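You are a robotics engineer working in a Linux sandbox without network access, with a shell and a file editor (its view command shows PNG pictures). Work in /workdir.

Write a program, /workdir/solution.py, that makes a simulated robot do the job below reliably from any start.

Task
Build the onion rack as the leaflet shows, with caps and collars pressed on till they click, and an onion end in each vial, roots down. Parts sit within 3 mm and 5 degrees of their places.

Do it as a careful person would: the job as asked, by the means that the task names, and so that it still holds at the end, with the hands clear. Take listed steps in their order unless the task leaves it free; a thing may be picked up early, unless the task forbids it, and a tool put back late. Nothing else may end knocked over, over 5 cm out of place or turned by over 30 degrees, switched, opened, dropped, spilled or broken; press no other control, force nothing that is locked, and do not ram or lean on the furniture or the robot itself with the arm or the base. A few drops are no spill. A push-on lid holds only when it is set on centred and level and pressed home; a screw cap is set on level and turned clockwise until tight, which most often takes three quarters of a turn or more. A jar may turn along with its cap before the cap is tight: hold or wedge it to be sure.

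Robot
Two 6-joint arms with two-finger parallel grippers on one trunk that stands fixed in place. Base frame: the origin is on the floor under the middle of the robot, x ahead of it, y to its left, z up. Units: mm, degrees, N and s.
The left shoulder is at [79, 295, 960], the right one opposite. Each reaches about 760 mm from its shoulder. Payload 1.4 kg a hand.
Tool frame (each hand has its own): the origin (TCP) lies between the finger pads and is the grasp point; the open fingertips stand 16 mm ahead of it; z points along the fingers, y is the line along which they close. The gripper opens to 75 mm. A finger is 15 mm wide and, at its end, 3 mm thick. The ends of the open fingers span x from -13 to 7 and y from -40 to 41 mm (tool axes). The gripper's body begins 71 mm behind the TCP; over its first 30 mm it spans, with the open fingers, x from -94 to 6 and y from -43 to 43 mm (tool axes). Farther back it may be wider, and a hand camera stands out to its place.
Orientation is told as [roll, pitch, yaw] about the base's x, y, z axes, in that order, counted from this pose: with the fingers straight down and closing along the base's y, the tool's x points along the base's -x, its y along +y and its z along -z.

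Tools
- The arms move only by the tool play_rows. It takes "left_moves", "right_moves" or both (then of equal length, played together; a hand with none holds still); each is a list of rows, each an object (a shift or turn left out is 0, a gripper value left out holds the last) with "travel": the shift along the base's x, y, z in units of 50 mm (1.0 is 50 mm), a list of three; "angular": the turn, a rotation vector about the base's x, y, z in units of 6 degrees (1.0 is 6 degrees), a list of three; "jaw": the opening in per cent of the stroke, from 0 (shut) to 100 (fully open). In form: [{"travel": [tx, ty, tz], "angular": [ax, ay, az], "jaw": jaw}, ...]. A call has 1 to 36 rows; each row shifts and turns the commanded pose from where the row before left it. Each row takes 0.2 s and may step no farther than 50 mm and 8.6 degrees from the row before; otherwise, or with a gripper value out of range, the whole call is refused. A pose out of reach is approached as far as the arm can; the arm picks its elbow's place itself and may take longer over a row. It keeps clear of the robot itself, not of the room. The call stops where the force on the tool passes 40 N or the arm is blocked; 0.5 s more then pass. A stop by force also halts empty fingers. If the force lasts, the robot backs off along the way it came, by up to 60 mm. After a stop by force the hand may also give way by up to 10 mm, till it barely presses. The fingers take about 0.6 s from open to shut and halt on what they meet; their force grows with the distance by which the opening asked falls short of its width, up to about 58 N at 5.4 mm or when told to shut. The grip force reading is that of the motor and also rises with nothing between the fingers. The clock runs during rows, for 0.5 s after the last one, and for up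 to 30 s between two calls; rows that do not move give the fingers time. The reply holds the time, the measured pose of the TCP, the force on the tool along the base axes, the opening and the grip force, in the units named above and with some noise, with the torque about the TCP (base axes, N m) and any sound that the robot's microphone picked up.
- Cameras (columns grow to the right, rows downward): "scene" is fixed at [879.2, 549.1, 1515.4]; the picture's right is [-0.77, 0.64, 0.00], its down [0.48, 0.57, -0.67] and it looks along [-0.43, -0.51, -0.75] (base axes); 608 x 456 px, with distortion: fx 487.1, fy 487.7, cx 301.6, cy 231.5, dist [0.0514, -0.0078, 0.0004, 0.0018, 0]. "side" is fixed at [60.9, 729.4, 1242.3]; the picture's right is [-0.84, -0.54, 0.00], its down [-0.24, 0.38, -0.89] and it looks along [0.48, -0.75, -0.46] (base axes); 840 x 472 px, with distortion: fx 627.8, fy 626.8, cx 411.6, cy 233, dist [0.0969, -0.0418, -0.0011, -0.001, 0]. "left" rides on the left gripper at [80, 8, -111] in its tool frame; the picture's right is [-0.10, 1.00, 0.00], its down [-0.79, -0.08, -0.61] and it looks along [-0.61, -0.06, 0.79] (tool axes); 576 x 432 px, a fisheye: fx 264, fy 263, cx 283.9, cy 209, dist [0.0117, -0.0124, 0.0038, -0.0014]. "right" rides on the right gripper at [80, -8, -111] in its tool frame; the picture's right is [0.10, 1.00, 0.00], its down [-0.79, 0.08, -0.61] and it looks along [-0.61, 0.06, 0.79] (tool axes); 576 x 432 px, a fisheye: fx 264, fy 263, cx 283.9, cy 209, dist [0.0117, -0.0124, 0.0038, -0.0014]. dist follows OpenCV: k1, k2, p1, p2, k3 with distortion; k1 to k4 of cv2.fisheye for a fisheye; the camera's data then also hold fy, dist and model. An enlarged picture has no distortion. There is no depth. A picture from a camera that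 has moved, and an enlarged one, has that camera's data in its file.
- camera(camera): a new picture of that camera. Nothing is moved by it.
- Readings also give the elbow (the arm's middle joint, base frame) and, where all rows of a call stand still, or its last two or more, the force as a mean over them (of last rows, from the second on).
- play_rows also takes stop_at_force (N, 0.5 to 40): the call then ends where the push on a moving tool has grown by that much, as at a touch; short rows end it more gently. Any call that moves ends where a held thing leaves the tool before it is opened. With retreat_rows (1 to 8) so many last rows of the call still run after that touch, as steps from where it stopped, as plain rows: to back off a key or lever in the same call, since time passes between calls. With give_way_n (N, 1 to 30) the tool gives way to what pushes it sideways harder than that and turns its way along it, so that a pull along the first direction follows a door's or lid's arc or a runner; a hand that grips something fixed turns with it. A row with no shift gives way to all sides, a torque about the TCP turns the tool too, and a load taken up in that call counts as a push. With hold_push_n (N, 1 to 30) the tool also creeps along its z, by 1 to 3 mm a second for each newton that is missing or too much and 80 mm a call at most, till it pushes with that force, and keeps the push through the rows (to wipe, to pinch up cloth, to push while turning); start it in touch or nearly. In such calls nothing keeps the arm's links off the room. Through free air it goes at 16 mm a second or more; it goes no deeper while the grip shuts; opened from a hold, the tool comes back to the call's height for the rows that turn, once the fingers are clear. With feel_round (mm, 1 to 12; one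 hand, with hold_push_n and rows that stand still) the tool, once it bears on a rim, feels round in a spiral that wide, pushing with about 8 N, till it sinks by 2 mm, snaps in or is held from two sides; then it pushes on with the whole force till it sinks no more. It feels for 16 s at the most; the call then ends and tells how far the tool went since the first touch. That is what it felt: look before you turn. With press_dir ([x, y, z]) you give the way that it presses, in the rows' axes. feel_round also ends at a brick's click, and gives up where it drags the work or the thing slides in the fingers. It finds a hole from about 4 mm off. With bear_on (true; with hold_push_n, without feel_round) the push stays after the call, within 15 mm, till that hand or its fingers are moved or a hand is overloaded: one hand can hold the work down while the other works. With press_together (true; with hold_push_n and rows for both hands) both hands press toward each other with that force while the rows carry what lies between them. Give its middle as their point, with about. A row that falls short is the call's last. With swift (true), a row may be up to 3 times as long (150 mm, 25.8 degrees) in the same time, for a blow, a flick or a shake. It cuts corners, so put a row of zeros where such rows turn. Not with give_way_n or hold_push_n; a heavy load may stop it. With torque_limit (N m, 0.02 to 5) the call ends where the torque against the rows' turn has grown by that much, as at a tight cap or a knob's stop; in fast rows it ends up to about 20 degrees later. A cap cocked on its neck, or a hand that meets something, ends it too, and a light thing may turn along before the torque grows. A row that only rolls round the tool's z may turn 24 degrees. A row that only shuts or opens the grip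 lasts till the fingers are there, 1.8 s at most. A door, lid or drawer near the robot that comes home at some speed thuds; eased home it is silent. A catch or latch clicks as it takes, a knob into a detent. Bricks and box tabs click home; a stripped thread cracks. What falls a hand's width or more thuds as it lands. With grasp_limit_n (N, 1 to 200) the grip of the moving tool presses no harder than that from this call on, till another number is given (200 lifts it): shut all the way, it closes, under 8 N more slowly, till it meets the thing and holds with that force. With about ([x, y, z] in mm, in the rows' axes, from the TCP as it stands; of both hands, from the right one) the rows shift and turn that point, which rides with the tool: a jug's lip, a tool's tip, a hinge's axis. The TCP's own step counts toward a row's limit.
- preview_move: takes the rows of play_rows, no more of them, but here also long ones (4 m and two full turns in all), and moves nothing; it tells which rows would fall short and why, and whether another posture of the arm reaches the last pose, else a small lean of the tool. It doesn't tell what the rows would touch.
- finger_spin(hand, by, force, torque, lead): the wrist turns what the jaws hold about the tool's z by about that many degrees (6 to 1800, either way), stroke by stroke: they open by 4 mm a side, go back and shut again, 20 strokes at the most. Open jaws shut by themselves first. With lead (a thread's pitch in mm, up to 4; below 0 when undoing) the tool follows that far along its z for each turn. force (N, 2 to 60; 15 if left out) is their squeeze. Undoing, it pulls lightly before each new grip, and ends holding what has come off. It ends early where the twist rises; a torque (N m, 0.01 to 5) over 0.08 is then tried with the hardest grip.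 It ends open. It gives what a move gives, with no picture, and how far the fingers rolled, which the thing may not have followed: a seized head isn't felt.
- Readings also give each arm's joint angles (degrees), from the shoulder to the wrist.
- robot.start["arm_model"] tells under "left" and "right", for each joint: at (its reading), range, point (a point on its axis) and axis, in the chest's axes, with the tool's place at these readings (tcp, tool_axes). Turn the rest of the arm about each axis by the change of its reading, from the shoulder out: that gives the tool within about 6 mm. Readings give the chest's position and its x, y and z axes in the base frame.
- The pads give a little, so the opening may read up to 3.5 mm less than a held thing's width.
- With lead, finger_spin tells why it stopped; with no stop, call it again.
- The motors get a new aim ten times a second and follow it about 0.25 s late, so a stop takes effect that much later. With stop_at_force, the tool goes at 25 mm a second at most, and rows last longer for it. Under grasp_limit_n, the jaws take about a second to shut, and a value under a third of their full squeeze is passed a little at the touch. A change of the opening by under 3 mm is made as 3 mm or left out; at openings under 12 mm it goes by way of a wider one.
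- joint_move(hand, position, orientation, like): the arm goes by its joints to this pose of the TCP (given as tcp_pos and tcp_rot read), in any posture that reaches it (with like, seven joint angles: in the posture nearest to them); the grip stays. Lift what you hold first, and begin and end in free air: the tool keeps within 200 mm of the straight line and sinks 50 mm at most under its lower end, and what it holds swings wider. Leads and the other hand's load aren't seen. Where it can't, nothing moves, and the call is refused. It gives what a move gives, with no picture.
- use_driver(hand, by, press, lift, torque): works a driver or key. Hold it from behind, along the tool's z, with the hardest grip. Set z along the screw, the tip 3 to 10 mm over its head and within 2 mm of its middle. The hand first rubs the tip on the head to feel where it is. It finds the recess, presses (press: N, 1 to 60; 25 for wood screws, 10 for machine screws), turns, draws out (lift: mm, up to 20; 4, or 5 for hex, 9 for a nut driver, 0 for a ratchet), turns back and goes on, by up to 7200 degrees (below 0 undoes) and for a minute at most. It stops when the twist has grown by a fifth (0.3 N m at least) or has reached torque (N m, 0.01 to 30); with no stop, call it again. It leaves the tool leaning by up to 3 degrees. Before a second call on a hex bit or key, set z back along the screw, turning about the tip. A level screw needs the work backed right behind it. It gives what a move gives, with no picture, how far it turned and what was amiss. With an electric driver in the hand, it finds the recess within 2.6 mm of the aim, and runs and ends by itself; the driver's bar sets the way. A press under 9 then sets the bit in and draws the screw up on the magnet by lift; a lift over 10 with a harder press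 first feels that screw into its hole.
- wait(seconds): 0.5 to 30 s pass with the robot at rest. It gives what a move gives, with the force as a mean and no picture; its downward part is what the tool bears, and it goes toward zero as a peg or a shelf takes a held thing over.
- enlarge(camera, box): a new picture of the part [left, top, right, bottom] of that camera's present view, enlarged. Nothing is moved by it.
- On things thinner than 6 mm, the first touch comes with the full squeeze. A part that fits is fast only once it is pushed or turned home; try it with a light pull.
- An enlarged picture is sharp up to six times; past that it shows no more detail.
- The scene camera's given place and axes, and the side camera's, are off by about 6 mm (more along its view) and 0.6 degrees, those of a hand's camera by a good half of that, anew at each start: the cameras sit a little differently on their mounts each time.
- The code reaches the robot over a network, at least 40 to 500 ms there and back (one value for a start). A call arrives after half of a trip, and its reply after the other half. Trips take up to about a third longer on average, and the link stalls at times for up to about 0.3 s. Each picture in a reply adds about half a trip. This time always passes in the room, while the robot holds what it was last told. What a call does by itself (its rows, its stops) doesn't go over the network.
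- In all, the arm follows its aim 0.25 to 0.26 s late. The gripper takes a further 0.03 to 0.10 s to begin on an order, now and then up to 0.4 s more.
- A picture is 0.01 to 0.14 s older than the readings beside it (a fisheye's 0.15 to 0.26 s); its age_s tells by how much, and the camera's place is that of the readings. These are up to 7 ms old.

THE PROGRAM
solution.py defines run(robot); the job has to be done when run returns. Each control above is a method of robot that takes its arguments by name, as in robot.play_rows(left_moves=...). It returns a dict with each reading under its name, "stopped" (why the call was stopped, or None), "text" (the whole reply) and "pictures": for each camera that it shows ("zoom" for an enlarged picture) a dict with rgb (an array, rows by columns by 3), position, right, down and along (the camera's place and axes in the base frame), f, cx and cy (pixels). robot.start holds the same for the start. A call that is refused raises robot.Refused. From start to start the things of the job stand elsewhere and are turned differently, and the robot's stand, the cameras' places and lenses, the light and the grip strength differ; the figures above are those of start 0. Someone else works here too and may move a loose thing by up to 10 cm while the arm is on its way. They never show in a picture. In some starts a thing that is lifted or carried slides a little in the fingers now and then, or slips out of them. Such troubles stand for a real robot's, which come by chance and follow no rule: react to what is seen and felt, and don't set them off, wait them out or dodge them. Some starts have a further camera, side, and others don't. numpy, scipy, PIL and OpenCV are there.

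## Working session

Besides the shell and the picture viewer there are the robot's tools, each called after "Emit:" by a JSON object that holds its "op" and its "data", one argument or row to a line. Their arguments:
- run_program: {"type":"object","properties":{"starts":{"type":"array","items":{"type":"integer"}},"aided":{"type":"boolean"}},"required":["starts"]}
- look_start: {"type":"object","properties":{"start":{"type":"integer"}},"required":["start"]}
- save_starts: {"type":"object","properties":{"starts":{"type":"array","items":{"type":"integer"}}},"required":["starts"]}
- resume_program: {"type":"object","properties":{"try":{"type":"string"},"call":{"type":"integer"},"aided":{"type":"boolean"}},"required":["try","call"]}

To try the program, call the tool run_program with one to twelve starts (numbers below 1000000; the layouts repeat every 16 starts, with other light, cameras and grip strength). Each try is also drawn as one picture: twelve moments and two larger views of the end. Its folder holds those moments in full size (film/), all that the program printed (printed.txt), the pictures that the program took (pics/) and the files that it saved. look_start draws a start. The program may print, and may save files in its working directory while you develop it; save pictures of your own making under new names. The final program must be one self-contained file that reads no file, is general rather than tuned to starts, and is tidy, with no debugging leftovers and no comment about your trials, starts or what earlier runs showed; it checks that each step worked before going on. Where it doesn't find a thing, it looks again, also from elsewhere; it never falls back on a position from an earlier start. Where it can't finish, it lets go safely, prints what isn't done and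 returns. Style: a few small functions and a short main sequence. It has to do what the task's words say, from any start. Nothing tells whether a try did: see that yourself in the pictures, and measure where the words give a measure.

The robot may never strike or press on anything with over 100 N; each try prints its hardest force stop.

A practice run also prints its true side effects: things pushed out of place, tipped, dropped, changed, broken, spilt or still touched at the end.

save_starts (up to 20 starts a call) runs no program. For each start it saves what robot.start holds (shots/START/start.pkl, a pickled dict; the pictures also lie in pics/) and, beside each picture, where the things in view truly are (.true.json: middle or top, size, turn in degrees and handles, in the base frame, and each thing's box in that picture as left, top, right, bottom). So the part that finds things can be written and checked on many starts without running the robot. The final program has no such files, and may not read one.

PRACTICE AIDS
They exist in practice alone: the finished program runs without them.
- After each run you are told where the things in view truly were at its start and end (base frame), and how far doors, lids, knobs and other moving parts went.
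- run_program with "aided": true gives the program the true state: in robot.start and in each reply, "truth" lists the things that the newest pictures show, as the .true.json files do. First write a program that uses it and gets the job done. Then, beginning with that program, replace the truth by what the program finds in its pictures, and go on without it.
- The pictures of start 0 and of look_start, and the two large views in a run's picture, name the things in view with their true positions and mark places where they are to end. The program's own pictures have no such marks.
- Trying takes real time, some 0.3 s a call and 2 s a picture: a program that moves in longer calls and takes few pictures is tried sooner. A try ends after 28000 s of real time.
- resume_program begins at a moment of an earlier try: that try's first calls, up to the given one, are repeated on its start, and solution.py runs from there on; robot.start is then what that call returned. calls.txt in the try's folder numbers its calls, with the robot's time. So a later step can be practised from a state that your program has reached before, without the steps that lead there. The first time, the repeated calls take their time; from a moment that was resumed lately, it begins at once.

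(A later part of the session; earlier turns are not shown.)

```bash
cd /workdir && cp -r src old/src_s && cat src/1_geometry.py src/2_parts.py src/3_vision.py
```

```text
"""Builds the green onion rack: posts, rail, caps, vials, collars and onions, in the leaflet's order.

Poses are 4 x 4 matrices in mm, angles are in degrees. Each arm first calibrates itself on the slate base, and
every part is then found, gripped, lined up and checked by fitting its outline to the hand cameras' pictures.
"""
from collections import namedtuple
from contextlib import suppress
from functools import lru_cache
from itertools import product

import cv2
import numpy as np
from scipy import ndimage
from scipy.optimize import least_squares
from scipy.spatial.transform import Rotation

X, Y, Z = np.eye(3)
inv = np.linalg.inv
norm = np.linalg.norm


class Trouble(Exception):
    """A step did not work out."""


# ---------------------------------------------------------------- geometry

def shift(*v):
    v = np.asarray(v[0] if len(v) == 1 else v, float)
    pose = np.tile(np.eye(4), v.shape[:-1] + (1, 1))
    pose[..., :3, 3] = v
    return pose


def turn(axis, angle):
    angle = np.radians(angle)
    i, j = {'x': (1, 2), 'y': (2, 0), 'z': (0, 1)}[axis]
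    pose = np.tile(np.eye(4), np.shape(angle) + (1, 1))
    pose[..., i, i] = pose[..., j, j] = np.cos(angle)
    pose[..., j, i], pose[..., i, j] = np.sin(angle), -np.sin(angle)
    return pose


def frame(axes, origin):
    pose = shift(origin)
    pose[:3, :3] = Rotation.from_matrix(axes).as_matrix()
    return pose


def twist(v):
    """The pose for three shifts and a rotation vector."""
    pose = shift(v[:3])
    pose[:3, :3] = cv2.Rodrigues(np.radians(v[3:]))[0]
    return pose


def gap_between(a, b):
    """The shift and the rotation vector, both in base axes, that lead from pose a to pose b."""
    spin = Rotation.from_matrix(b[:3, :3] @ a[:3, :3].T).as_rotvec(degrees=True)
    return np.r_[b[:3, 3] - a[:3, 3], spin]


def displaced(pose, v):
    """The pose shifted, and turned about its own origin, by v in base axes."""
    return shift(pose[:3, 3]) @ twist(v) @ shift(-pose[:3, 3]) @ pose


def carry(pose, points):
    return np.asarray(points, float) @ np.swapaxes(pose[..., :3, :3], -1, -2) + pose[..., None, :3, 3]


def raised(pose, height):
    return shift(0, 0, height) @ pose


def yaw_of(pose):
    return np.degrees(np.arctan2(pose[1, 0], pose[0, 0]))


def tilt_of(pose):
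    return np.degrees(np.arccos(np.clip(pose[2, 2], -1, 1)))


def wrap(angle, period=360):
    return (angle + period / 2) % period - period / 2


def grid(xs, ys, step, z):
    x, y = np.meshgrid(np.arange(*xs, step), np.arange(*ys, step), indexing='ij')
    return np.dstack([x, y, np.full(x.shape, z)])


def tool_pose(point, heading, pitch):
    """The tool at a point with its pads upright, its fingers leaning by pitch from straight down toward heading."""
    return shift(point) @ turn('z', heading) @ turn('y', 180 - np.asarray(pitch))


# ---------------------------------------------------------------- the parts

TABLE, TABLE_WIDTH = 740.0, 935
SOCKETS, WELLS = (-132, 132), (-84, -28, 28, 84)
# A part is a stack of boxes and cylinders, each (half length, half width, radius, bottom, top), from its foot up.
SHAPES = {
    'base': [(155, 45, 0, 0, 28)],
    'rail': [(152, 25, 0, 0, 12)],
    'post': [(12.8, 12.8, 0, 0.2, 57.8), (0, 0, 6, 58, 77), (0, 0, 4, 77, 80)],
    'cap': [(0, 0, 12, 0, 17.8)],
    'vial': [(0, 0, 16, 0, 88)],
    'collar': [(0, 0, 12.3, 0, 7), (0, 0, 17, 7, 19)],
    'onion': [(0, 0, 4.4, 0, 120), (0, 0, 0.1, 120, 135)],
    'leaflet': [(1, 212, 0, 0, 300)],
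}
# Openings in a part's top, each (place along x, half side, radius).
HOLES = {
    'base': [(x, 13.5, 0) for x in SOCKETS] + [(x, 0, 16.7) for x in WELLS],
    'rail': [(x, 0, 6.6) for x in SOCKETS] + [(x, 0, 16.7) for x in WELLS],
    'collar': [(0, 0, 12)],
}
# An onion's outline from its roots up, and the rings that show in a vial's glass, as (radius, height).
ONION = [(5.2, 0.3), (5, 4), (3.2, 8.9), (5.7, 12.3), (6.4, 20.4), (5.5, 40), (5.1, 70), (4.75, 122.6), (2.6, 124.3),
         (2.45, 129), (0.7, 135)]
VIAL = [(16, 4.2), (13.5, 4.2), (16, 88), (13.5, 87.5)]
# Where the foot is of an onion, or of a fallen post or vial, that lies over the origin.
LYING = {'onion': (-80, 0, 5.5), 'post': (-35, 0, 12.8), 'vial': (-44, 0, 16)}
# In the leaflet's order: each kind's places along the base and its foot's height there. Then, counted from there, the
# heights at which the foot is lined up, meets its hole or peg, has entered, may be let go, and is meant to be let go.
Seat = namedtuple('Seat', 'places height hover mouth entered free drop')
SEATS = {
    'post': Seat(SOCKETS, 14, 42, 14, 7, 5, 0),
    'rail': Seat((0,), 72, 50, 22, 11.5, 11.5, 0),
    'cap': Seat(SOCKETS, 84, 38, 10, 6, 0, 0),
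    'vial': Seat(WELLS, 14, 98, 70, 62, 9, 0),
    'collar': Seat(WELLS, 95, 35, 7, 4, 0, 0),
    'onion': Seat(WELLS, 18, 114, 96, 84, 50, 35),
}


class Thing:
    """A part or an obstacle at a pose."""

    def __init__(self, kind, pose, solids=None):
        self.kind, self.pose, self.solids = kind, pose, solids or SHAPES[kind]
        self.height = self.solids[-1][4]

    @property
    def middle(self):
        return carry(self.pose, [[0, 0, self.height / 2]])[0]

    @property
    def skin(self):
        """Points all round the thing."""
        points = [outline(hx, hy, radius, z, 14)[0] for hx, hy, radius, low, high in self.solids
                  for z in np.linspace(low, high, 2 + int((high - low) / 30))]
        return carry(self.pose, np.vstack(points))

    def moved(self, motion):
        return Thing(self.kind, motion @ self.pose, self.solids)

    def distance(self, points):
        """How far points lie outside the thing."""
        p = carry(inv(self.pose), points)
        best = np.inf
        for hx, hy, radius, low, high in self.solids:
            dx, dy = np.abs(p[..., 0]) - hx, np.abs(p[..., 1]) - hy
            side = np.hypot(np.maximum(dx, 0), np.maximum(dy, 0)) + np.minimum(np.maximum(dx, dy), 0) - radius
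            end = np.maximum(low - p[..., 2], p[..., 2] - high)
            outside = np.hypot(np.maximum(side, 0), np.maximum(end, 0))
            best = np.minimum(best, outside + np.minimum(np.maximum(side, end), 0))
        return best

    def hides(self, eye, points, margin):
        """Which points the thing, grown by the margin, hides from the eye, or each from its own eye."""
        start = carry(inv(self.pose), np.atleast_2d(eye))
        ray = carry(inv(self.pose), points) - start + 1e-9
        hidden = np.zeros(len(points), bool)
        for hx, hy, radius, low, high in self.solids:
            a = (np.array([-hx - radius, -hy - radius, low]) - margin - start) / ray
            b = (np.array([hx + radius, hy + radius, high]) + margin - start) / ray
            enter, leave = np.minimum(a, b).max(1), np.maximum(a, b).min(1)
            if radius:
                length = (ray[:, :2] ** 2).sum(1)
                nearest = -(ray * start)[:, :2].sum(1) / length
                chord = nearest ** 2 - ((start[:, :2] ** 2).sum(1) - (radius + margin) ** 2) / length
                half = np.sqrt(np.maximum(chord, 0))
                enter, leave = np.maximum(enter, nearest - half), np.minimum(leave, nearest + half)
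            hidden |= (enter < leave) & (enter < 1) & (leave > 0)
        return hidden

    def edges(self, eye):
        """Points on the edges that the thing shows to the eye, and the edges' directions there."""
        ex, ey, _ = carry(inv(self.pose), [eye])[0] + 1e-9
        points, directions = joined(self.lines(ex, ey))
        shown = ~self.hides(eye, carry(self.pose, points), -0.15)
        lines = [(points[shown], directions[shown])]
        if self.kind == 'vial':
            lines += [outline(0, 0, radius, z, 3 if z < 10 else 2) for radius, z in VIAL]
            lines += [segment((*side, 8), (*side, 86), 2.5) for side in flanks(13.5, ex, ey)]
        points, directions = joined(lines)
        return carry(self.pose, points), directions @ self.pose[:3, :3].T

    def lines(self, ex, ey):
        """The thing's edges and its outline from one side, in its own axes."""
        if self.kind == 'onion':
            return [outline(0, 0, 4.7, 0, 2)] + [segment((*a * side, low), (*b * side, high), 3)
                    for side in flanks(1, ex, ey) for (a, low), (b, high) in zip(ONION, ONION[1:])]
        step = 5.0 if self.kind in ('base', 'rail') else 2.0
        lines = [outline(half, half, radius, self.height, step, x) for x, half, radius in HOLES.get(self.kind, [])]
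        for hx, hy, radius, low, high in self.solids:
            if self.kind != 'vial':
                lines.append(outline(hx, hy, radius, high, step))
            if self.kind != 'base':
                corners = flanks(radius, ex, ey) if radius else [(hx, hy), (-hx, hy), (-hx, -hy), (hx, -hy)]
                lines += [segment((*corner, low), (*corner, high), 2.0) for corner in corners]
                lines.append(outline(hx, hy, radius, low, step))
        return lines


def joined(pieces):
    return [np.vstack(column) for column in zip(*pieces)]


def flanks(radius, ex, ey):
    """The two points of a circle that make its outline, seen from a point in its plane."""
    angles = np.arctan2(ey, ex) + np.array([-1, 1]) * np.arccos(min(1, radius / np.hypot(ex, ey)))
    return radius * np.c_[np.cos(angles), np.sin(angles)]


def resting(kind, yaw, lying):
    """A part's pose where it stands or lies over the origin."""
    return turn('z', yaw) @ (shift(LYING[kind]) @ turn('y', 90) if lying else np.eye(4))


def lies(kind, pose):
    return kind == 'onion' or kind in LYING and tilt_of(pose) > 45


def level(pose):
    """The pose stood upright on the table."""
    return shift(*pose[:2, 3], TABLE) @ turn('z', yaw_of(pose))


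def segment(a, b, step):
    a, b = np.array(a, float), np.array(b, float)
    count = max(3, int(norm(b - a) / step))
    return a + np.outer((np.arange(count) + 0.5) / count, b - a), np.tile((b - a) / norm(b - a), (count, 1))


def outline(hx, hy, radius, z, step, x=0):
    """Points and directions round a level circle or rectangle."""
    if radius:
        a = np.linspace(0, 2 * np.pi, max(12, int(2 * np.pi * radius / step)), endpoint=False)
        return np.c_[x + radius * np.cos(a), radius * np.sin(a), z + 0 * a], np.c_[-np.sin(a), np.cos(a), 0 * a]
    corners = [(x + hx, hy, z), (x - hx, hy, z), (x - hx, -hy, z), (x + hx, -hy, z)]
    return joined(segment(corners[i - 1], corners[i], step) for i in range(4))


# ---------------------------------------------------------------- pictures

def sample(image, pixels, outside=None):
    """The image's values at pixel positions of any shape."""
    flat = pixels.reshape(-1, 2).astype(np.float32)
    grid = np.vstack([flat, np.zeros((-len(flat) % 1024, 2), np.float32)]).reshape(-1, 1024, 2)
    border = cv2.BORDER_REPLICATE if outside is None else cv2.BORDER_CONSTANT
    values = cv2.remap(image, grid, None, cv2.INTER_LINEAR, borderMode=border, borderValue=outside or 0)
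    return values.reshape(-1, *image.shape[2:])[:len(flat)].reshape(*pixels.shape[:-1], *image.shape[2:])


def paint(image, pixels, value, margin):
    """Fills the convex hull of pixel positions, and a margin round it."""
    hull = cv2.convexHull(np.clip(pixels, -3000, 3000).astype(np.int32))
    cv2.fillConvexPoly(image, hull, value)
    cv2.polylines(image, [hull], True, value, margin)


def contrast(slopes, pixels, across):
    """By how much a picture changes more across expected edges than along them."""
    du, dv = (sample(slope, pixels) for slope in slopes)
    cu, cv = across[..., :1], across[..., 1:]
    return norm(du * cu + dv * cv, axis=-1) - norm(dv * cu - du * cv, axis=-1)


class View:
    """A hand camera's picture, wide or enlarged, with the camera's pose and a map of what the hand hides."""

    def __init__(self, picture):
        self.rgb = picture['rgb']
        self.focal = np.array([picture['f'], picture.get('fy', picture['f'])])
        self.centre = np.array([picture['cx'], picture['cy']])
        self.fisheye = picture['dist'] if picture.get('model') == 'fisheye' else None
        self.pose = frame(np.array([picture['right'], picture['down'], picture['along']]).T, picture['position'])
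        self.tone = cv2.GaussianBlur(np.sqrt(self.rgb.astype(np.float32) + 4), (0, 0), 0.8)
        self.blind = np.zeros(self.rgb.shape[:2], np.float32)
        if self.fisheye is not None:
            rows, columns = np.indices(self.blind.shape)
            self.blind[np.hypot(columns - self.centre[0], rows - self.centre[1]) > 1.06 * self.focal[0]] = 1

    @property
    def eye(self):
        return self.pose[:3, 3]

    def project(self, points):
        p = (np.asarray(points, float) - self.eye) @ self.pose[:3, :3]
        if self.fisheye is None:
            return p[..., :2] / np.maximum(p[..., 2:], 1) * self.focal + self.centre
        radius = np.hypot(p[..., 0], p[..., 1]) + 1e-9
        angle = np.minimum(np.arctan2(radius, p[..., 2]), 1.5)
        bent = angle * np.polyval([*self.fisheye[3::-1], 1], angle ** 2)
        return p[..., :2] * (bent / radius)[..., None] * self.focal + self.centre

    def cover(self, points):
        """Marks the convex hull of the points as hidden."""
        paint(self.blind, self.project(points), 1, 2 + int(self.focal[0] / 100))

    def shows(self, pixels):
        return sample(self.blind, pixels, outside=1) < 0.01

    def edge_pixels(self, points, directions):
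        """Where edge points fall in the picture, and the unit vectors across the edges there."""
        pixels = self.project(points)
        along = self.project(points + 0.1 * directions) - pixels
        return pixels, along[:, ::-1] * [-1, 1] / (norm(along, axis=1, keepdims=True) + 1e-9)

    def slopes(self, blur):
        tone = cv2.GaussianBlur(self.tone, (0, 0), blur)
        return cv2.Sobel(tone, -1, 1, 0) * (blur / 4), cv2.Sobel(tone, -1, 0, 1) * (blur / 4)

    def edges_across(self, pixels, across, strong, reach):
        """The few clearest edges of the picture across each expected edge: how far across they lie, and how clear
        they are, from 0 to 1."""
        steps = np.arange(-reach - 1.5, reach + 1.51, 0.5)
        lines = pixels[:, None] + steps[:, None] * across[:, None]
        along = across[:, None, ::-1] * [-1, 1] * max(0.7, self.focal[0] / 600)
        profile = sum(sample(self.tone, lines + k * along) for k in range(-2, 3)) / 5
        slope = norm(profile[:, 2:] - profile[:, :-2], axis=2) / strong
        a, b, c = slope[:, :-2], slope[:, 1:-1], slope[:, 2:]
        offset = steps[2:-2] + 0.5 * np.clip(0.5 * (a - c) / (a - 2 * b + c - 1e-9), -1, 1)
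        peaks = b * (b >= c) * (b > a)
        best = np.argsort(-peaks, axis=1)[:, :6]
        return np.take_along_axis(offset, best, 1), np.minimum(np.take_along_axis(peaks, best, 1), 1)


def visible_edges(view, things, others):
    """The things' edge points that neither they, the others nor the hand hide, and the contrast to expect. Onions lean
    freely in the rack, so they count only on their own."""
    found = []
    for thing in [thing for thing in things if thing.kind != 'onion'] or things:
        points, directions = thing.edges(view.eye)
        shown = view.shows(view.project(points))
        for other in (*things, *others):
            if other is not thing and shown.any():
                shown &= ~other.hides(view.eye, points, -0.15 if other in things else 1.5)
        strong = np.full((shown.sum(), 1), 0.15 if thing.kind == 'vial' else 0.4)
        found.append((points[shown], directions[shown], strong))
    return joined(found)


def slide_edges(view, pixels, across, strong, reach):
    """Slides the expected edges over the picture. Gives the slide at which most of them meet an edge, and its merit."""
    stride = max(1.5, reach / 12)
    steps = stride * np.arange(-np.ceil(reach / stride), np.ceil(reach / stride) + 1)
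    slides = np.stack(np.meshgrid(steps, steps), -1).reshape(-1, 2)
    at = pixels + slides[:, None]
    merit = np.clip(contrast(view.slopes(max(1, 0.6 * stride)), at, across) / strong[:, 0] / 2, -1, 1) * view.shows(at)
    merit = merit.mean(1) * (1 - 0.1 * (norm(slides, axis=1) / (reach + stride)) ** 2)
    return slides[merit.argmax()], merit.max()


def settle(x, rates, offsets, clear, widths, tries):
    """Moves parameters that are expected to be 0 +- 1 till the expected edges lie on edges of the picture, from several
    starts and with ever narrower tolerance. Gives the best outcome, its merit, and the share of confirmed edges."""
    count, tight = len(rates), widths[-1]
    scatter = np.linalg.cholesky(inv(np.eye(6) + rates.T @ rates / (count * (1.5 * widths[0]) ** 2)))
    steps = np.random.default_rng(0).normal(size=(tries, 6)) @ scatter.T * (np.arange(tries) > 0)[:, None]
    for width in np.repeat(widths, 2):
        misses = offsets - (steps @ rates.T)[..., None]
        pulls = clear * np.exp(-0.5 * (misses / width) ** 2)
        weights = pulls / (pulls.sum(2, keepdims=True) + 0.15) * 40 / count / (0.7 * width) ** 2
        stiffness = (weights.sum(2)[:, None] * rates.T) @ rates + np.eye(6)
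        steps = np.linalg.solve(stiffness, ((weights * offsets).sum(2) @ rates - x)[..., None])[..., 0]
    misses = offsets - (steps @ rates.T)[..., None]
    shares = (clear / (1 + (misses / (1.4 * tight)) ** 4)).max(2).mean(1)
    merits = shares - np.minimum((x + steps) ** 2, 16).sum(1) / 150
    best = merits.argmax()
    return x + steps[best], merits[best], shares[best]


def align(view, things, pivot, spread, reach, others=(), turns=(0,)):
    """Fits things, as one body, to a picture.

    They may shift and turn about the pivot pose's axes by about spread (three mm, three degrees); they are looked
    for within reach mm and at the given turns about the pivot's z. Returns the motion that puts them right and
    the share of their edges that the picture then confirms.
    """
    scale = view.focal[0] / np.mean([norm(thing.middle - view.eye) for thing in things])
    tight, loose = np.hypot(0.45, 0.17 * scale), max(1.5, scale, reach * scale / 12)

    def motion(x, angle):
        return pivot @ twist(x * spread) @ turn('z', angle) @ inv(pivot)

    def expect(x, angle):
        move = motion(x, angle)
        points, directions, strong = visible_edges(view, [thing.moved(move) for thing in things], others)
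        if len(points) < 20:
            raise Trouble('out of sight')
        pixels, across = view.edge_pixels(points, directions)
        rates = [view.project(carry(motion(x + 0.01 * e, angle) @ inv(move), points)) - pixels for e in np.eye(6)]
        return pixels, across, strong, np.stack(rates, 2) / 0.01

    def start(angle):
        pixels, across, strong, rates = expect(np.zeros(6), angle)
        slide, merit = slide_edges(view, pixels, across, strong, reach * scale)
        rates, wanted = rates.reshape(-1, 6), np.tile(slide, len(pixels))
        stiffness = rates.T @ rates + len(pixels) * (0.5 * loose) ** 2 * np.eye(6)
        return merit + (angle == 0), angle, np.linalg.solve(stiffness, rates.T @ wanted)

    def finish(angle, x):
        for width, tries in (loose, 40), (np.sqrt(loose * tight), 10), (tight, 1):
            pixels, across, strong, rates = expect(x, angle)
            found, rates = view.edges_across(pixels, across, strong, 5 * width), np.einsum('ni,nik->nk', across, rates)
            x, merit, share = settle(x, rates, *found, np.geomspace(width, tight, 4), tries)
        return merit - 0.05 * (angle != 0), float(share), motion(x, angle)

    try:
        fits = [finish(angle, x) for _, angle, x in sorted(map(start, turns), key=lambda first: -first[0])[:4]]
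    except Trouble:
        return np.eye(4), 0.0
    _, share, move = max(fits, key=lambda fit: fit[0])
    return move, share


def refit(view, things, others, pivot, spread, reach, turns=(0,), least=0.0):
    """Corrects the poses of things, as one body, if a picture confirms at least a share of their edges. Returns
    the share that it confirms."""
    move, share = align(view, things, pivot, spread, reach, others, turns)
    if share >= least:
        for thing in things:
            thing.pose = move @ thing.pose
    return share
```

```bash
cd /workdir && cat src/4_arm.py src/5_plan.py
```

```text
# ---------------------------------------------------------------- the arms

UPPER, FORE, WRIST = 264.0, np.array([245.0, 0, 60]), 74.0
TOOL = turn('y', 90) @ shift(44, 0, 166.3)
LIMITS = np.array([[-100, -45, 0, -88, -88, -118], [100, 100, 150, 88, 88, 118]])
# How far each motor trails its command, and each link its motor.
FRICTION = np.array([0.18, 0.62, 0.33, 0.25, 0.34, 0.36])
PLAY = np.array([0.13, 0, 0, 0, 0.07, 0.07])
SAG = np.array([[0, 0.54, 0, 0, 0, 0], [0, 0.46, 0.28, 0, 0, 0], [0, 0.2, 0.12, 1, 0, 0]])
STIFFNESS = np.array([80.0, 80, 80, 10, 10, 10])
FULL_GAP = 75.0
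FINGERTIP = np.array([6.0, 1.5, 16.0])
# A finger's corners as (x, distance from its pad, z) in tool axes.
FINGER = np.array([(x, y, z) for x, thick, z in [(6.5, 2.5, 16), (-6.5, 2.5, 16), (7, 6, -10), (-29, 6, -10),
                                                 (7, 23, -52), (-60, 16, -38), (7, 23, -62), (-98, 23, -50)]
                   for y in (0, thick)])


def hand_pieces(gap):
    """The corners of the two fingers and of the gripper's body in tool axes."""
    fingers = [(FINGER + [0, gap / 2, 0]) * [1, side, 1] for side in (-1, 1)]
    half = max(45, gap / 2 + 25)
    return fingers + [np.array([(x, y, z) for x in (8, -98) for y in np.linspace(-half, half, 7) for z in (-58, -88)])]


def forward(q):
    """The tool's pose, seen from the shoulder's foot, for the joint angles."""
    a, b, c, d, e, f = np.moveaxis(q, -1, 0)
    return (turn('z', a) @ shift(20, 0, 0) @ turn('y', b) @ shift(0, 0, UPPER) @ turn('y', c - 90) @ shift(FORE)
            @ turn('y', d) @ shift(WRIST, 0, 0) @ turn('z', e) @ turn('x', f) @ TOOL)


def inverse(pose):
    """The joint angles for tool poses, or as near as the arm reaches, and how far they are inside its limits."""
    hand = pose @ inv(TOOL)
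    a = np.degrees(np.arctan2(hand[..., 1, 3], hand[..., 0, 3]))
    hand = turn('z', -a) @ hand
    pitch = np.arctan2(-hand[..., 2, 0], hand[..., 0, 0])
    e, f = np.degrees([np.arcsin(np.clip(hand[..., 1, 0], -1, 1)), np.arctan2(-hand[..., 1, 2], hand[..., 1, 1])])
    out, up = hand[..., 0, 3] - 20 - WRIST * np.cos(pitch), hand[..., 2, 3] + WRIST * np.sin(pitch)
    fore = norm(FORE)
    beyond = np.maximum(np.hypot(out, up) - (UPPER + fore - 1.5), 0)
    span = np.hypot(out, up) - beyond
    bend = np.degrees(np.arccos(np.clip((span ** 2 - UPPER ** 2 - fore ** 2) / (2 * UPPER * fore), -1, 1)))
    lean = np.arccos(np.clip((UPPER ** 2 + span ** 2 - fore ** 2) / (2 * UPPER * span), -1, 1))
    b, c = np.degrees(np.arctan2(out, up) - lean), bend + np.degrees(np.arctan2(FORE[2], FORE[0]))
    d = np.degrees(pitch) - (b + c - 90)
    q = np.stack([a, b, c, d, e, f], -1)
    return q, np.minimum(bend - 5 - beyond, np.minimum(q - LIMITS[0], LIMITS[1] - q).min(-1))


def sag(q):
    """How far the links hang below their motors."""
    upper, fore, hand = np.sin(np.radians(np.moveaxis(np.cumsum(q[..., 1:4], -1) - [0, 14, 0], -1, 0)))
    return np.stack([upper, fore, hand], -1) @ SAG


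class Arm:
    """One arm with its gripper and camera. Its poses are true ones: the readings, corrected by the calibration."""

    def __init__(self, robot, side):
        self.robot, self.side, self.sign = robot, side, 1 if side == 'left' else -1
        self.reply, self.jaw, self.load, self.clicks, self.mishaps = robot.start, 100.0, None, 0, []
        joints = np.array(self.reply['arm_model'][side]['point']) + self.reply['chest position']
        self.foot = self.shoulder = shift(*joints[0, :2], joints[1, 2])
        self.zero, self.flex, self.offset = np.zeros(6), np.eye(4), twist([0, 0, 0, 0, -1, 0])
        self.mount = self.given_mount = inv(self.reading) @ View(self.reply['pictures'][side]).pose
        self.q, self.brightest, self.source = self.joints(self.reading), 0, None
        self.restart()

    @property
    def reading(self):
        roll, pitch, yaw = self.reply[self.side + '_tcp_rot']
        spin = turn('z', yaw) @ turn('y', pitch) @ turn('x', roll) @ turn('y', 180)
        return shift(self.reply[self.side + '_tcp_pos']) @ spin

    @property
    def gap(self):
        return self.reply[self.side + '_finger_gap']

    @property
    def grips(self):
        """Whether there is something between the fingers."""
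        return self.gap > 3 and self.reply[self.side + '_grip_force'] > 0.8

    @property
    def pose(self):
        return self.true(self.q)

    @property
    def held(self):
        """The part in the hand, where it is now."""
        return self.load.moved(self.pose)

    def joints(self, reading):
        return inverse(inv(self.shoulder) @ reading)[0]

    def origin(self, links):
        """Where the arm seems to stand. The readings are offset to make up for the joints' mean error, but this fades
        as the elbow straightens."""
        bend = np.maximum(links[..., 2] - 13.8, 0)
        outward = (turn('z', links[..., 0]) @ turn('y', links[..., 1] + bend / 2))[..., :3, 2]
        share = np.minimum(33 * np.sin(np.radians(bend / 2)) / (np.abs(outward @ self.offset[:3, 3]) + 1e-9), 1)
        return self.foot @ (np.eye(4) + share[..., None, None] * (self.offset - np.eye(4)))

    def true(self, q):
        links = q + self.zero + sag(q + self.zero)
        return self.origin(links) @ forward(links) @ self.flex

    def solve(self, pose):
        links = np.array([0, 0, 90, 0, 0, 0])
        for _ in range(4):
            links, slack = inverse(inv(self.origin(links)) @ pose @ inv(self.flex))
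        return links - sag(links - sag(links)) - self.zero, slack

    def restart(self):
        """Takes the arm to be commanded to where it stands, as it is after a stop."""
        self.aim, self.target, self.lag, self.way = self.reading, self.q, np.zeros(6), np.zeros(6)

    def play(self, path, gap=None, **options):
        """Sends the arm through joint angles, a row each, and tells whether it got through without a stop."""
        rows = []
        self.jaw = self.jaw if gap is None else float(np.clip(100 * gap / FULL_GAP, 0, 100))
        for q in path:
            self.way, self.target = np.clip(self.way + (q - self.target) / 0.06, -1, 1), q
            aim = self.shoulder @ forward(q + self.lag + (FRICTION + PLAY) * self.way)
            step, self.aim = gap_between(self.aim, aim), aim
            count = int(max(norm(step[:3]) / 48, norm(step[3:]) / 8.3)) + 1
            step = step / count / [50, 50, 50, 6, 6, 6]
            rows += count * [{'travel': step[:3].tolist(), 'angular': step[3:].tolist(), 'jaw': self.jaw}]
        for first in range(0, len(rows), 36):
            self.reply = self.robot.play_rows(**{self.side + '_moves': rows[first:first + 36]}, **options)
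            self.clicks += any(word in str(self.reply.get('heard')) for word in ('snap', 'click'))
            motors = self.joints(self.reading)
            self.q = np.clip(self.q, motors - PLAY, motors + PLAY)
            stopped = self.reply['stopped'] or 'short by' in self.reply['text']
            if stopped:
                self.restart()
            if self.load and (not self.grips or 'left the tool' in str(self.reply['stopped'])):
                kind, self.load = self.load.kind, None
                raise Trouble(f'the {kind} slipped out of the fingers')
            if stopped:
                return False
        return True

    def route(self, start, end, pace, straight):
        """Joint angles from one pose to another, about pace mm apart, easing in and out."""
        step = gap_between(start, end)
        count = int(max(norm(step[:3]), norm(step[3:]) * 5) / pace * 1.5) + 1
        shares = (1 - np.cos(np.linspace(0, np.pi, count + 1)[1:])) / 2
        if straight:
            return self.solve(np.array([displaced(start, share * step) for share in shares]))[0]
        return np.outer(1 - shares, self.solve(start)[0]) + np.outer(shares, self.solve(end)[0])

    def glide(self, pose, pace=40.0, straight=True, **options):
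        path = self.route(self.true(self.target), pose, pace, straight)
        return self.play([*path, path[-1], path[-1]], **options)

    def bear(self, steps, point):
        """Goes through steps, each a pose, the force to push with there through a point of the tool, and its rows."""
        path = [self.target]
        for pose, force, rows in steps:
            q = self.solve(pose)[0]
            spots = carry(self.true(q + 0.01 * np.vstack([np.zeros(6), np.eye(6)])), [point])[:, 0]
            torque = np.degrees((spots[1:] - spots[0]) / 0.01 @ force) / 1000
            path += list(np.linspace(path[-1], q + np.degrees(torque / STIFFNESS), rows + 1)[1:])
        return self.play([*path[1:], path[-1]])

    def relax(self):
        """Stops pushing, and stays where the arm is."""
        rows = int(np.abs(self.target - self.q).max() / 2) + 2
        self.play(np.linspace(self.target, self.q, rows + 1)[1:])

    def rest(self):
        """Learns by how much the arm, hanging free, is off its target."""
        self.lag, self.target = self.lag + self.target - self.q, self.q

    def descend(self, pose, heights):
        """Comes down over a pose through free air by stages, each of which corrects the error of the one before."""
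        for height in heights:
            self.rest()
            self.glide(raised(pose, height), 10)

    def view(self, picture):
        """Makes a view of this hand's picture, with the true camera pose and the hand masked."""
        view = View(picture)
        view.q = self.joints(view.pose @ inv(self.given_mount)) + self.q - self.joints(self.reading)
        view.pose = self.true(view.q) @ self.mount
        for piece in hand_pieces(self.gap):
            view.cover(carry(view.pose @ inv(self.mount), piece))
        return view

    def look(self, points=None, margin=12):
        """Takes a wide picture, or an enlarged one round the points."""
        if points is None:
            return self.view(self.robot.camera(camera=self.side)['pictures'][self.side])
        wide = View(self.robot.start['pictures'][self.side])
        wide.pose = self.pose @ self.mount
        pixels, size = wide.project(points), np.array(wide.rgb.shape[1::-1])
        half = np.clip(np.ptp(pixels, axis=0).max() / 2 + margin, 50, 170)
        centre = np.clip((pixels.min(0) + pixels.max(0)) / 2, half, size - half)
        box = [int(edge) for edge in (*(centre - half), *(centre + half))]
        return self.view(self.robot.enlarge(camera=self.side, box=box)['pictures']['zoom'])

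    def find_fingertips(self):
        """Corrects the camera's place on the hand from where it sees the two open fingertips. Each call adds a picture
        with another background, and only the fingers stay dark in all of them."""
        tips = np.array([(FINGERTIP + [0, FULL_GAP / 2, 0]) * [1, side, 1] for side in (-1, 1)])
        self.mount = self.given_mount
        view = self.look(carry(self.pose, tips), 25)
        view.pose = self.mount
        self.brightest = np.maximum(self.brightest, ndimage.gaussian_filter(view.rgb.max(2).astype(float), 0.8))
        seen = []
        for u, v in view.project(tips).astype(int):
            half = int(0.085 * view.focal[0])
            left, top = max(u - half, 0), max(v - half, 0)
            patch = self.brightest[top:v + half, left:u + half]
            labels, _ = ndimage.label(patch < np.percentile(patch, [3, 60]) @ [0.6, 0.4])
            rows, columns = np.nonzero(labels == np.bincount(labels[-1], labels[-1] > 0).argmax())
            seen.append([left + columns[rows <= rows.min() + 0.004 * view.focal[0]].mean(), top + rows.min() - 0.5])
        fit = least_squares(lambda x: (view.project(tips + x) - seen).ravel(), np.zeros(3))
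        if np.abs(fit.fun).max() > 0.007 * view.focal[0] or norm(fit.x) > 20:
            return False
        self.mount = shift(-fit.x) @ self.given_mount
        return True

    def calibrate(self, sightings, base):
        """Fits the arm's errors to sightings of the base, each the joint angles and the camera's pose as seen from the
        base. Returns where this arm finds the base, starting from a rough pose."""
        q, seen = (np.array(column) for column in zip(*sightings))
        usual = inverse(tool_pose([(x, self.sign * y, -130) for x in (250, 400) for y in (-250, 50)], 0, 0))[0]
        spread = np.array([[0.8, 0.4, 0.4, 3, 3, 3], [1.5, 1.5, 1.5, 0.4, 0.4, 0.4], [15, 15, 15, 0.3, 0.3, 1],
                           [60, 60, 0.5, 0.01, 0.01, 15]])

        def adopt(x):
            self.zero, flex, offset, move = x.reshape(4, 6) * spread
            self.flex, self.offset = twist(flex), twist(offset - [0, 0, 0, 0, 1, 0])
            return displaced(base, move)

        def misfit(x):
            errors = [gap_between(a, b) for a, b in zip(adopt(x) @ seen, self.true(q) @ self.mount)]
            strays = (self.true(usual) - self.shoulder @ forward(usual))[:, :3, 3]
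            return np.r_[(errors / np.repeat([1.2, 0.2], 3)).ravel(), strays.ravel() / 4, x]

        return adopt(least_squares(misfit, np.zeros(24), loss='soft_l1').x)


# ---------------------------------------------------------------- planning grasps and ways

Grip = namedtuple('Grip', 'gap shut headings holds')
ROUND, SQUARE = np.arange(0, 360, 10)[:, None], np.arange(0, 360, 10).reshape(4, 9)
OBLONG = np.array([[82, 90, 98], [262, 270, 278]])
WEBS = [(0, 28.5, 0), (-56, 28.5, 2), (56, 28.5, 2), (-125.5, 55, 30), (125.5, 55, 30)]
# The fingers close from gap to shut: all the way on hard parts, only a little under its width on an onion. Headings in
# one column are alike by the part's symmetry. A hold is x and z in the part, x and z in the tool, the part's width
# there and what speaks against it. The rail is held by a web beside one of its wide holes, deep or by the fingertips.
GRIPS = {
    'post': Grip(42, 0, SQUARE, [(0, 49, 0, 7, 26, 0), (0, 49, 0, 12, 26, 2), (0, 71, 0, 8, 12, 11)]),
    'rail': Grip(50, 0, OBLONG, [(x, 12, -3, 3.8, width, cost) for x, width, cost in WEBS]
                 + [(x, 12, -2, 8.3, width - 4, cost + 2) for x, width, cost in WEBS]),
    'cap': Grip(40, 0, ROUND, [(0, 13, 0, 8, 24, 0), (0, 14, 0, 12, 24, 1), (0, 14.5, -5, 14, 24, 4)]),
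    'vial': Grip(46, 0, ROUND, [(0, 79, 0, 8, 32, 0), (0, 84, 0, 8, 32, 1.5), (0, 40, 0, 8, 32, 12)]),
    'collar': Grip(48, 0, ROUND, [(0, 15, 0, 8, 34, 0), (0, 16, 0, 12, 34, 2)]),
    'onion': Grip(28, 9, ROUND, [(0, 72, 0, z, 11, cost) for z, cost in ((9, 0), (11.5, 0.5), (13, 1), (14, 2))]
                  + [(0, z, 2.5, 13, 11, 12) for z in (40, 72, 104)]),
}
PITCHES = np.r_[-120:121:3, 55]  # at 55, the camera just clears the table beside a cap


def hand_balls(gap):
    """Balls, each (x, y, z, radius) in tool axes, that fill the hand and its camera."""
    balls = [(88, y, -120, 14) for y in (-10, 10)] + [(x, 0, -123, 9) for x in (25, 45, 65)]
    balls += [(x, y, -72, 19) for x in (-84, -57, -31, -5) for y in (-32, 0, 32)]
    balls += [(-43, 0, z, radius) for z, radius in ((-105, 38), (-140, 38), (-190, 52))]
    for z, back, radius in (14.7, 6.5, 1.3), (8, 13, 1.8), (0, 20, 2.5), (-10, 29, 4), (-22, 40, 7), (-44, 85, 13):
        for x in np.linspace(6.5 - radius, radius - back, 3 + int(back / 20)):
            balls += [(x, side * (gap / 2 + radius), z, radius) for side in (-1, 1)]
    return np.array(balls, float)


def room(poses, balls, things):
    """How far each ball, at each pose, is from the table and the things."""
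    centres = carry(poses, balls[:, :3])
    distance = centres[..., 2] - TABLE
    for thing in things:
        distance = np.minimum(distance, thing.distance(centres))
    return distance - balls[:, 3]


@lru_cache
def grasps(kind):
    """The tool poses, in a part's axes, that hold it, and what speaks against each; both as [symmetry, grasp]."""
    grip, poses, costs = GRIPS[kind], [], []
    for x, z, side, depth, width, cost in grip.holds:
        poses.append(tool_pose([x, 0, z], grip.headings[..., None], PITCHES) @ shift(-side, 0, -depth))
        balls = hand_balls(width + 0.5)
        fouled = (Thing(kind, np.eye(4)).distance(carry(poses[-1], balls[:, :3])) < balls[:, 3]).any(-1)
        if kind == 'rail':  # it tends to turn between slanting fingers, the more so the less deep they reach
            slant = np.maximum(PITCHES - 24, 0) / 8
            poses[-1][0] = shift(np.outer(-1 - 0.9 * slant, Y)) @ poses[-1][0]
            poses[-1][1] = turn('z', 180) @ poses[-1][0]
            fouled[:] = np.abs(PITCHES - 27) > 27
            cost = cost + (slant * depth / 4) ** 2 + 4 * (grip.headings[..., None] % 90 > 0)
        costs.append(np.where(fouled, np.inf, cost))
    count = len(grip.headings)
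    return np.stack(poses, 2).reshape(count, -1, 4, 4), np.stack(costs, 2).reshape(count, -1)


def strain(arm, poses, gap, things):
    """What speaks against tool poses: joints near their limits, a leaning hand, things that are close by or that block
    the camera's view, and a likeness to poses at which something went wrong."""
    costs = np.full(len(poses), np.inf)
    usable = np.flatnonzero((inverse(inv(arm.foot) @ poses)[1] > -30) & (poses[:, 2, 2] < 0.3))
    q, slack = arm.solve(poses[usable])
    slack = np.minimum(slack, arm.solve(raised(poses[usable], 40))[1] + 6)
    usable, q, slack = (values[slack > 0] for values in (usable, q, slack))
    poses = poses[usable]
    free = room(poses, hand_balls(gap), things)
    eyes, spots = (raised(poses, 25) @ arm.mount)[:, :3, 3], carry(poses, [8 * Z])[:, 0]
    unlike = [(((poses - pose) / [0.3, 0.3, 0.3, 40]) ** 2).sum((1, 2)) for pose in arm.mishaps]
    costs[usable] = (np.where(free.min(-1) > 0.5, 0.5 * np.exp(-np.maximum(free, 0) / 4).sum(-1), np.inf)
                     + 6 * np.exp(-slack / 8) + 20 * (slack < 2) + (q[:, 4] / 50) ** 2 + (q[:, 5] / 70) ** 2
                     + ((poses[:, 2, 0] + 0.25) / 0.5) ** 2 + 10 * np.maximum(poses[:, 2, 2] + 0.3, 0)
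                     + 30 * np.any([thing.hides(eyes, spots, 1) for thing in things], 0)
                     + 6 * np.exp(np.negative(unlike)).sum(0))
    return costs


Stop = namedtuple('Stop', 'pose costs')
Move = namedtuple('Move', 'cost arm grasp goal')


def rate(arms, kind, pose, things):
    """A part's pose with what each grasp would cost each arm there. A hand that leans back, or that holds it too
    far up, does not see the foot of an upright part."""
    poses, costs = grasps(kind)
    costs = costs + 30 * ((poses[..., 2, 0] > 0.3) | (inv(poses)[..., 0, 3] > 90)) * (tilt_of(pose) < 45)
    usable = np.isfinite(costs)
    near = [thing for thing in things if thing.distance(pose[None, :3, 3])[0] < 330]
    rated = {arm: costs.copy() for arm in arms}
    for arm in arms:
        rated[arm][usable] += strain(arm, pose @ poses[usable], GRIPS[kind].gap, near)
    return Stop(pose, rated)


def best_move(kind, start, end):
    """The best arm and grasp to take a part from one stop to another, and the goal turned to suit that grasp."""
    moves = []
    for arm in start.costs:
        first, second = start.costs[arm], end.costs[arm]
        total = first.min(0) + second.min(0)
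        k = total.argmin()
        poses = grasps(kind)[0][:, k]
        grasp = poses[first[:, k].argmin()]
        moves.append(Move(total[k], arm, grasp, end.pose @ poses[second[:, k].argmin()] @ inv(grasp)))
    return min(moves, key=lambda move: move.cost)


def free_poses(arms, kind, lying, table, things, least):
    """Poses just over the table and in easy reach, at which a part is at least so far from everything."""
    cells = grid((150, 800), (-720, 560), 5, TABLE + 4)
    clear = np.min([thing.distance(cells) for thing in things] + [-table.distance(cells) - 10], 0)
    spots = cells[(clear > 0) & (cells[..., 0] < 620)] - 4 * Z
    poses = []
    for yaw in range(0, 360, 30) if lying else {'rail': range(0, 180, 10), 'post': range(0, 90, 30)}.get(kind, [0]):
        points = spots[:, None] + Thing(kind, resting(kind, yaw, lying)).skin
        space = sample(clear, (points - cells[0, 0])[..., 1::-1] / 5).min(1)
        for arm in arms:
            merit = np.minimum(space, 55) - 0.1 * np.abs(norm(spots[:, :2] - arm.foot[:2, 3], axis=1) - 380)
            merit[space < least] = -np.inf
            for _ in range(3):
                if np.isfinite(merit.max()):
                    spot = spots[merit.argmax()]
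                    poses.append(shift(spot + 3 * Z) @ resting(kind, yaw, lying))
                    merit[norm(spots - spot, axis=1) < 70] = -np.inf
    return poses


def bulk(arm):
    """Balls in tool axes that fill the hand, as wide as it is or will be, and its load."""
    balls = hand_balls(max(arm.gap, arm.jaw * FULL_GAP / 100))
    return np.vstack([balls, np.pad(arm.load.skin, ((0, 0), (0, 1)))]) if arm.load else balls


def travel(arm, pose, things):
    """Takes the hand, with its load, up, over the things and down to a pose."""
    balls, start = bulk(arm), arm.true(arm.target)

    def way(height, straight, paces):
        above = [raised(end, max(0, height - room(end, balls, []).min())) for end in (start, pose)]
        legs = zip((start, *above), (*above, pose), paces, (True, straight, True))
        return np.clip(np.vstack([arm.route(*leg) for leg in legs]), *(LIMITS - arm.lag))

    def shortfall(path):
        poses = arm.true(path)
        free = room(poses, balls, things).min(1)
        wanted = [free[end] + 0.25 * norm(poses[:, :2, 3] - poses[end, :2, 3], axis=1) for end in (0, -1)]
        jump = np.abs(np.diff(path, axis=0)).max()
        return max(0, (np.minimum(np.minimum(*wanted), 20) - free).max() - 1) + 100 * (jump > 8)

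    best = (np.inf,)
    for height, straight in product(range(100, 300, 20), (False, True)):
        best = min(best, (shortfall(way(height, straight, (8, 8, 8))), height, straight))
        if best[0] == 0:
            break
    path = way(*best[1:], (25, 40, 25))
    if not arm.play([*path, path[-1], path[-1]]) and norm(gap_between(arm.pose, pose)) > 25:
        raise Trouble(f'the {arm.side} arm was stopped on its way')
    arm.rest()


def park(arm, things):
    pose = tool_pose([270, arm.sign * 380, 1000], 0, 0)
    if norm(gap_between(arm.pose, pose)) > 30:
        travel(arm, pose, things)
```

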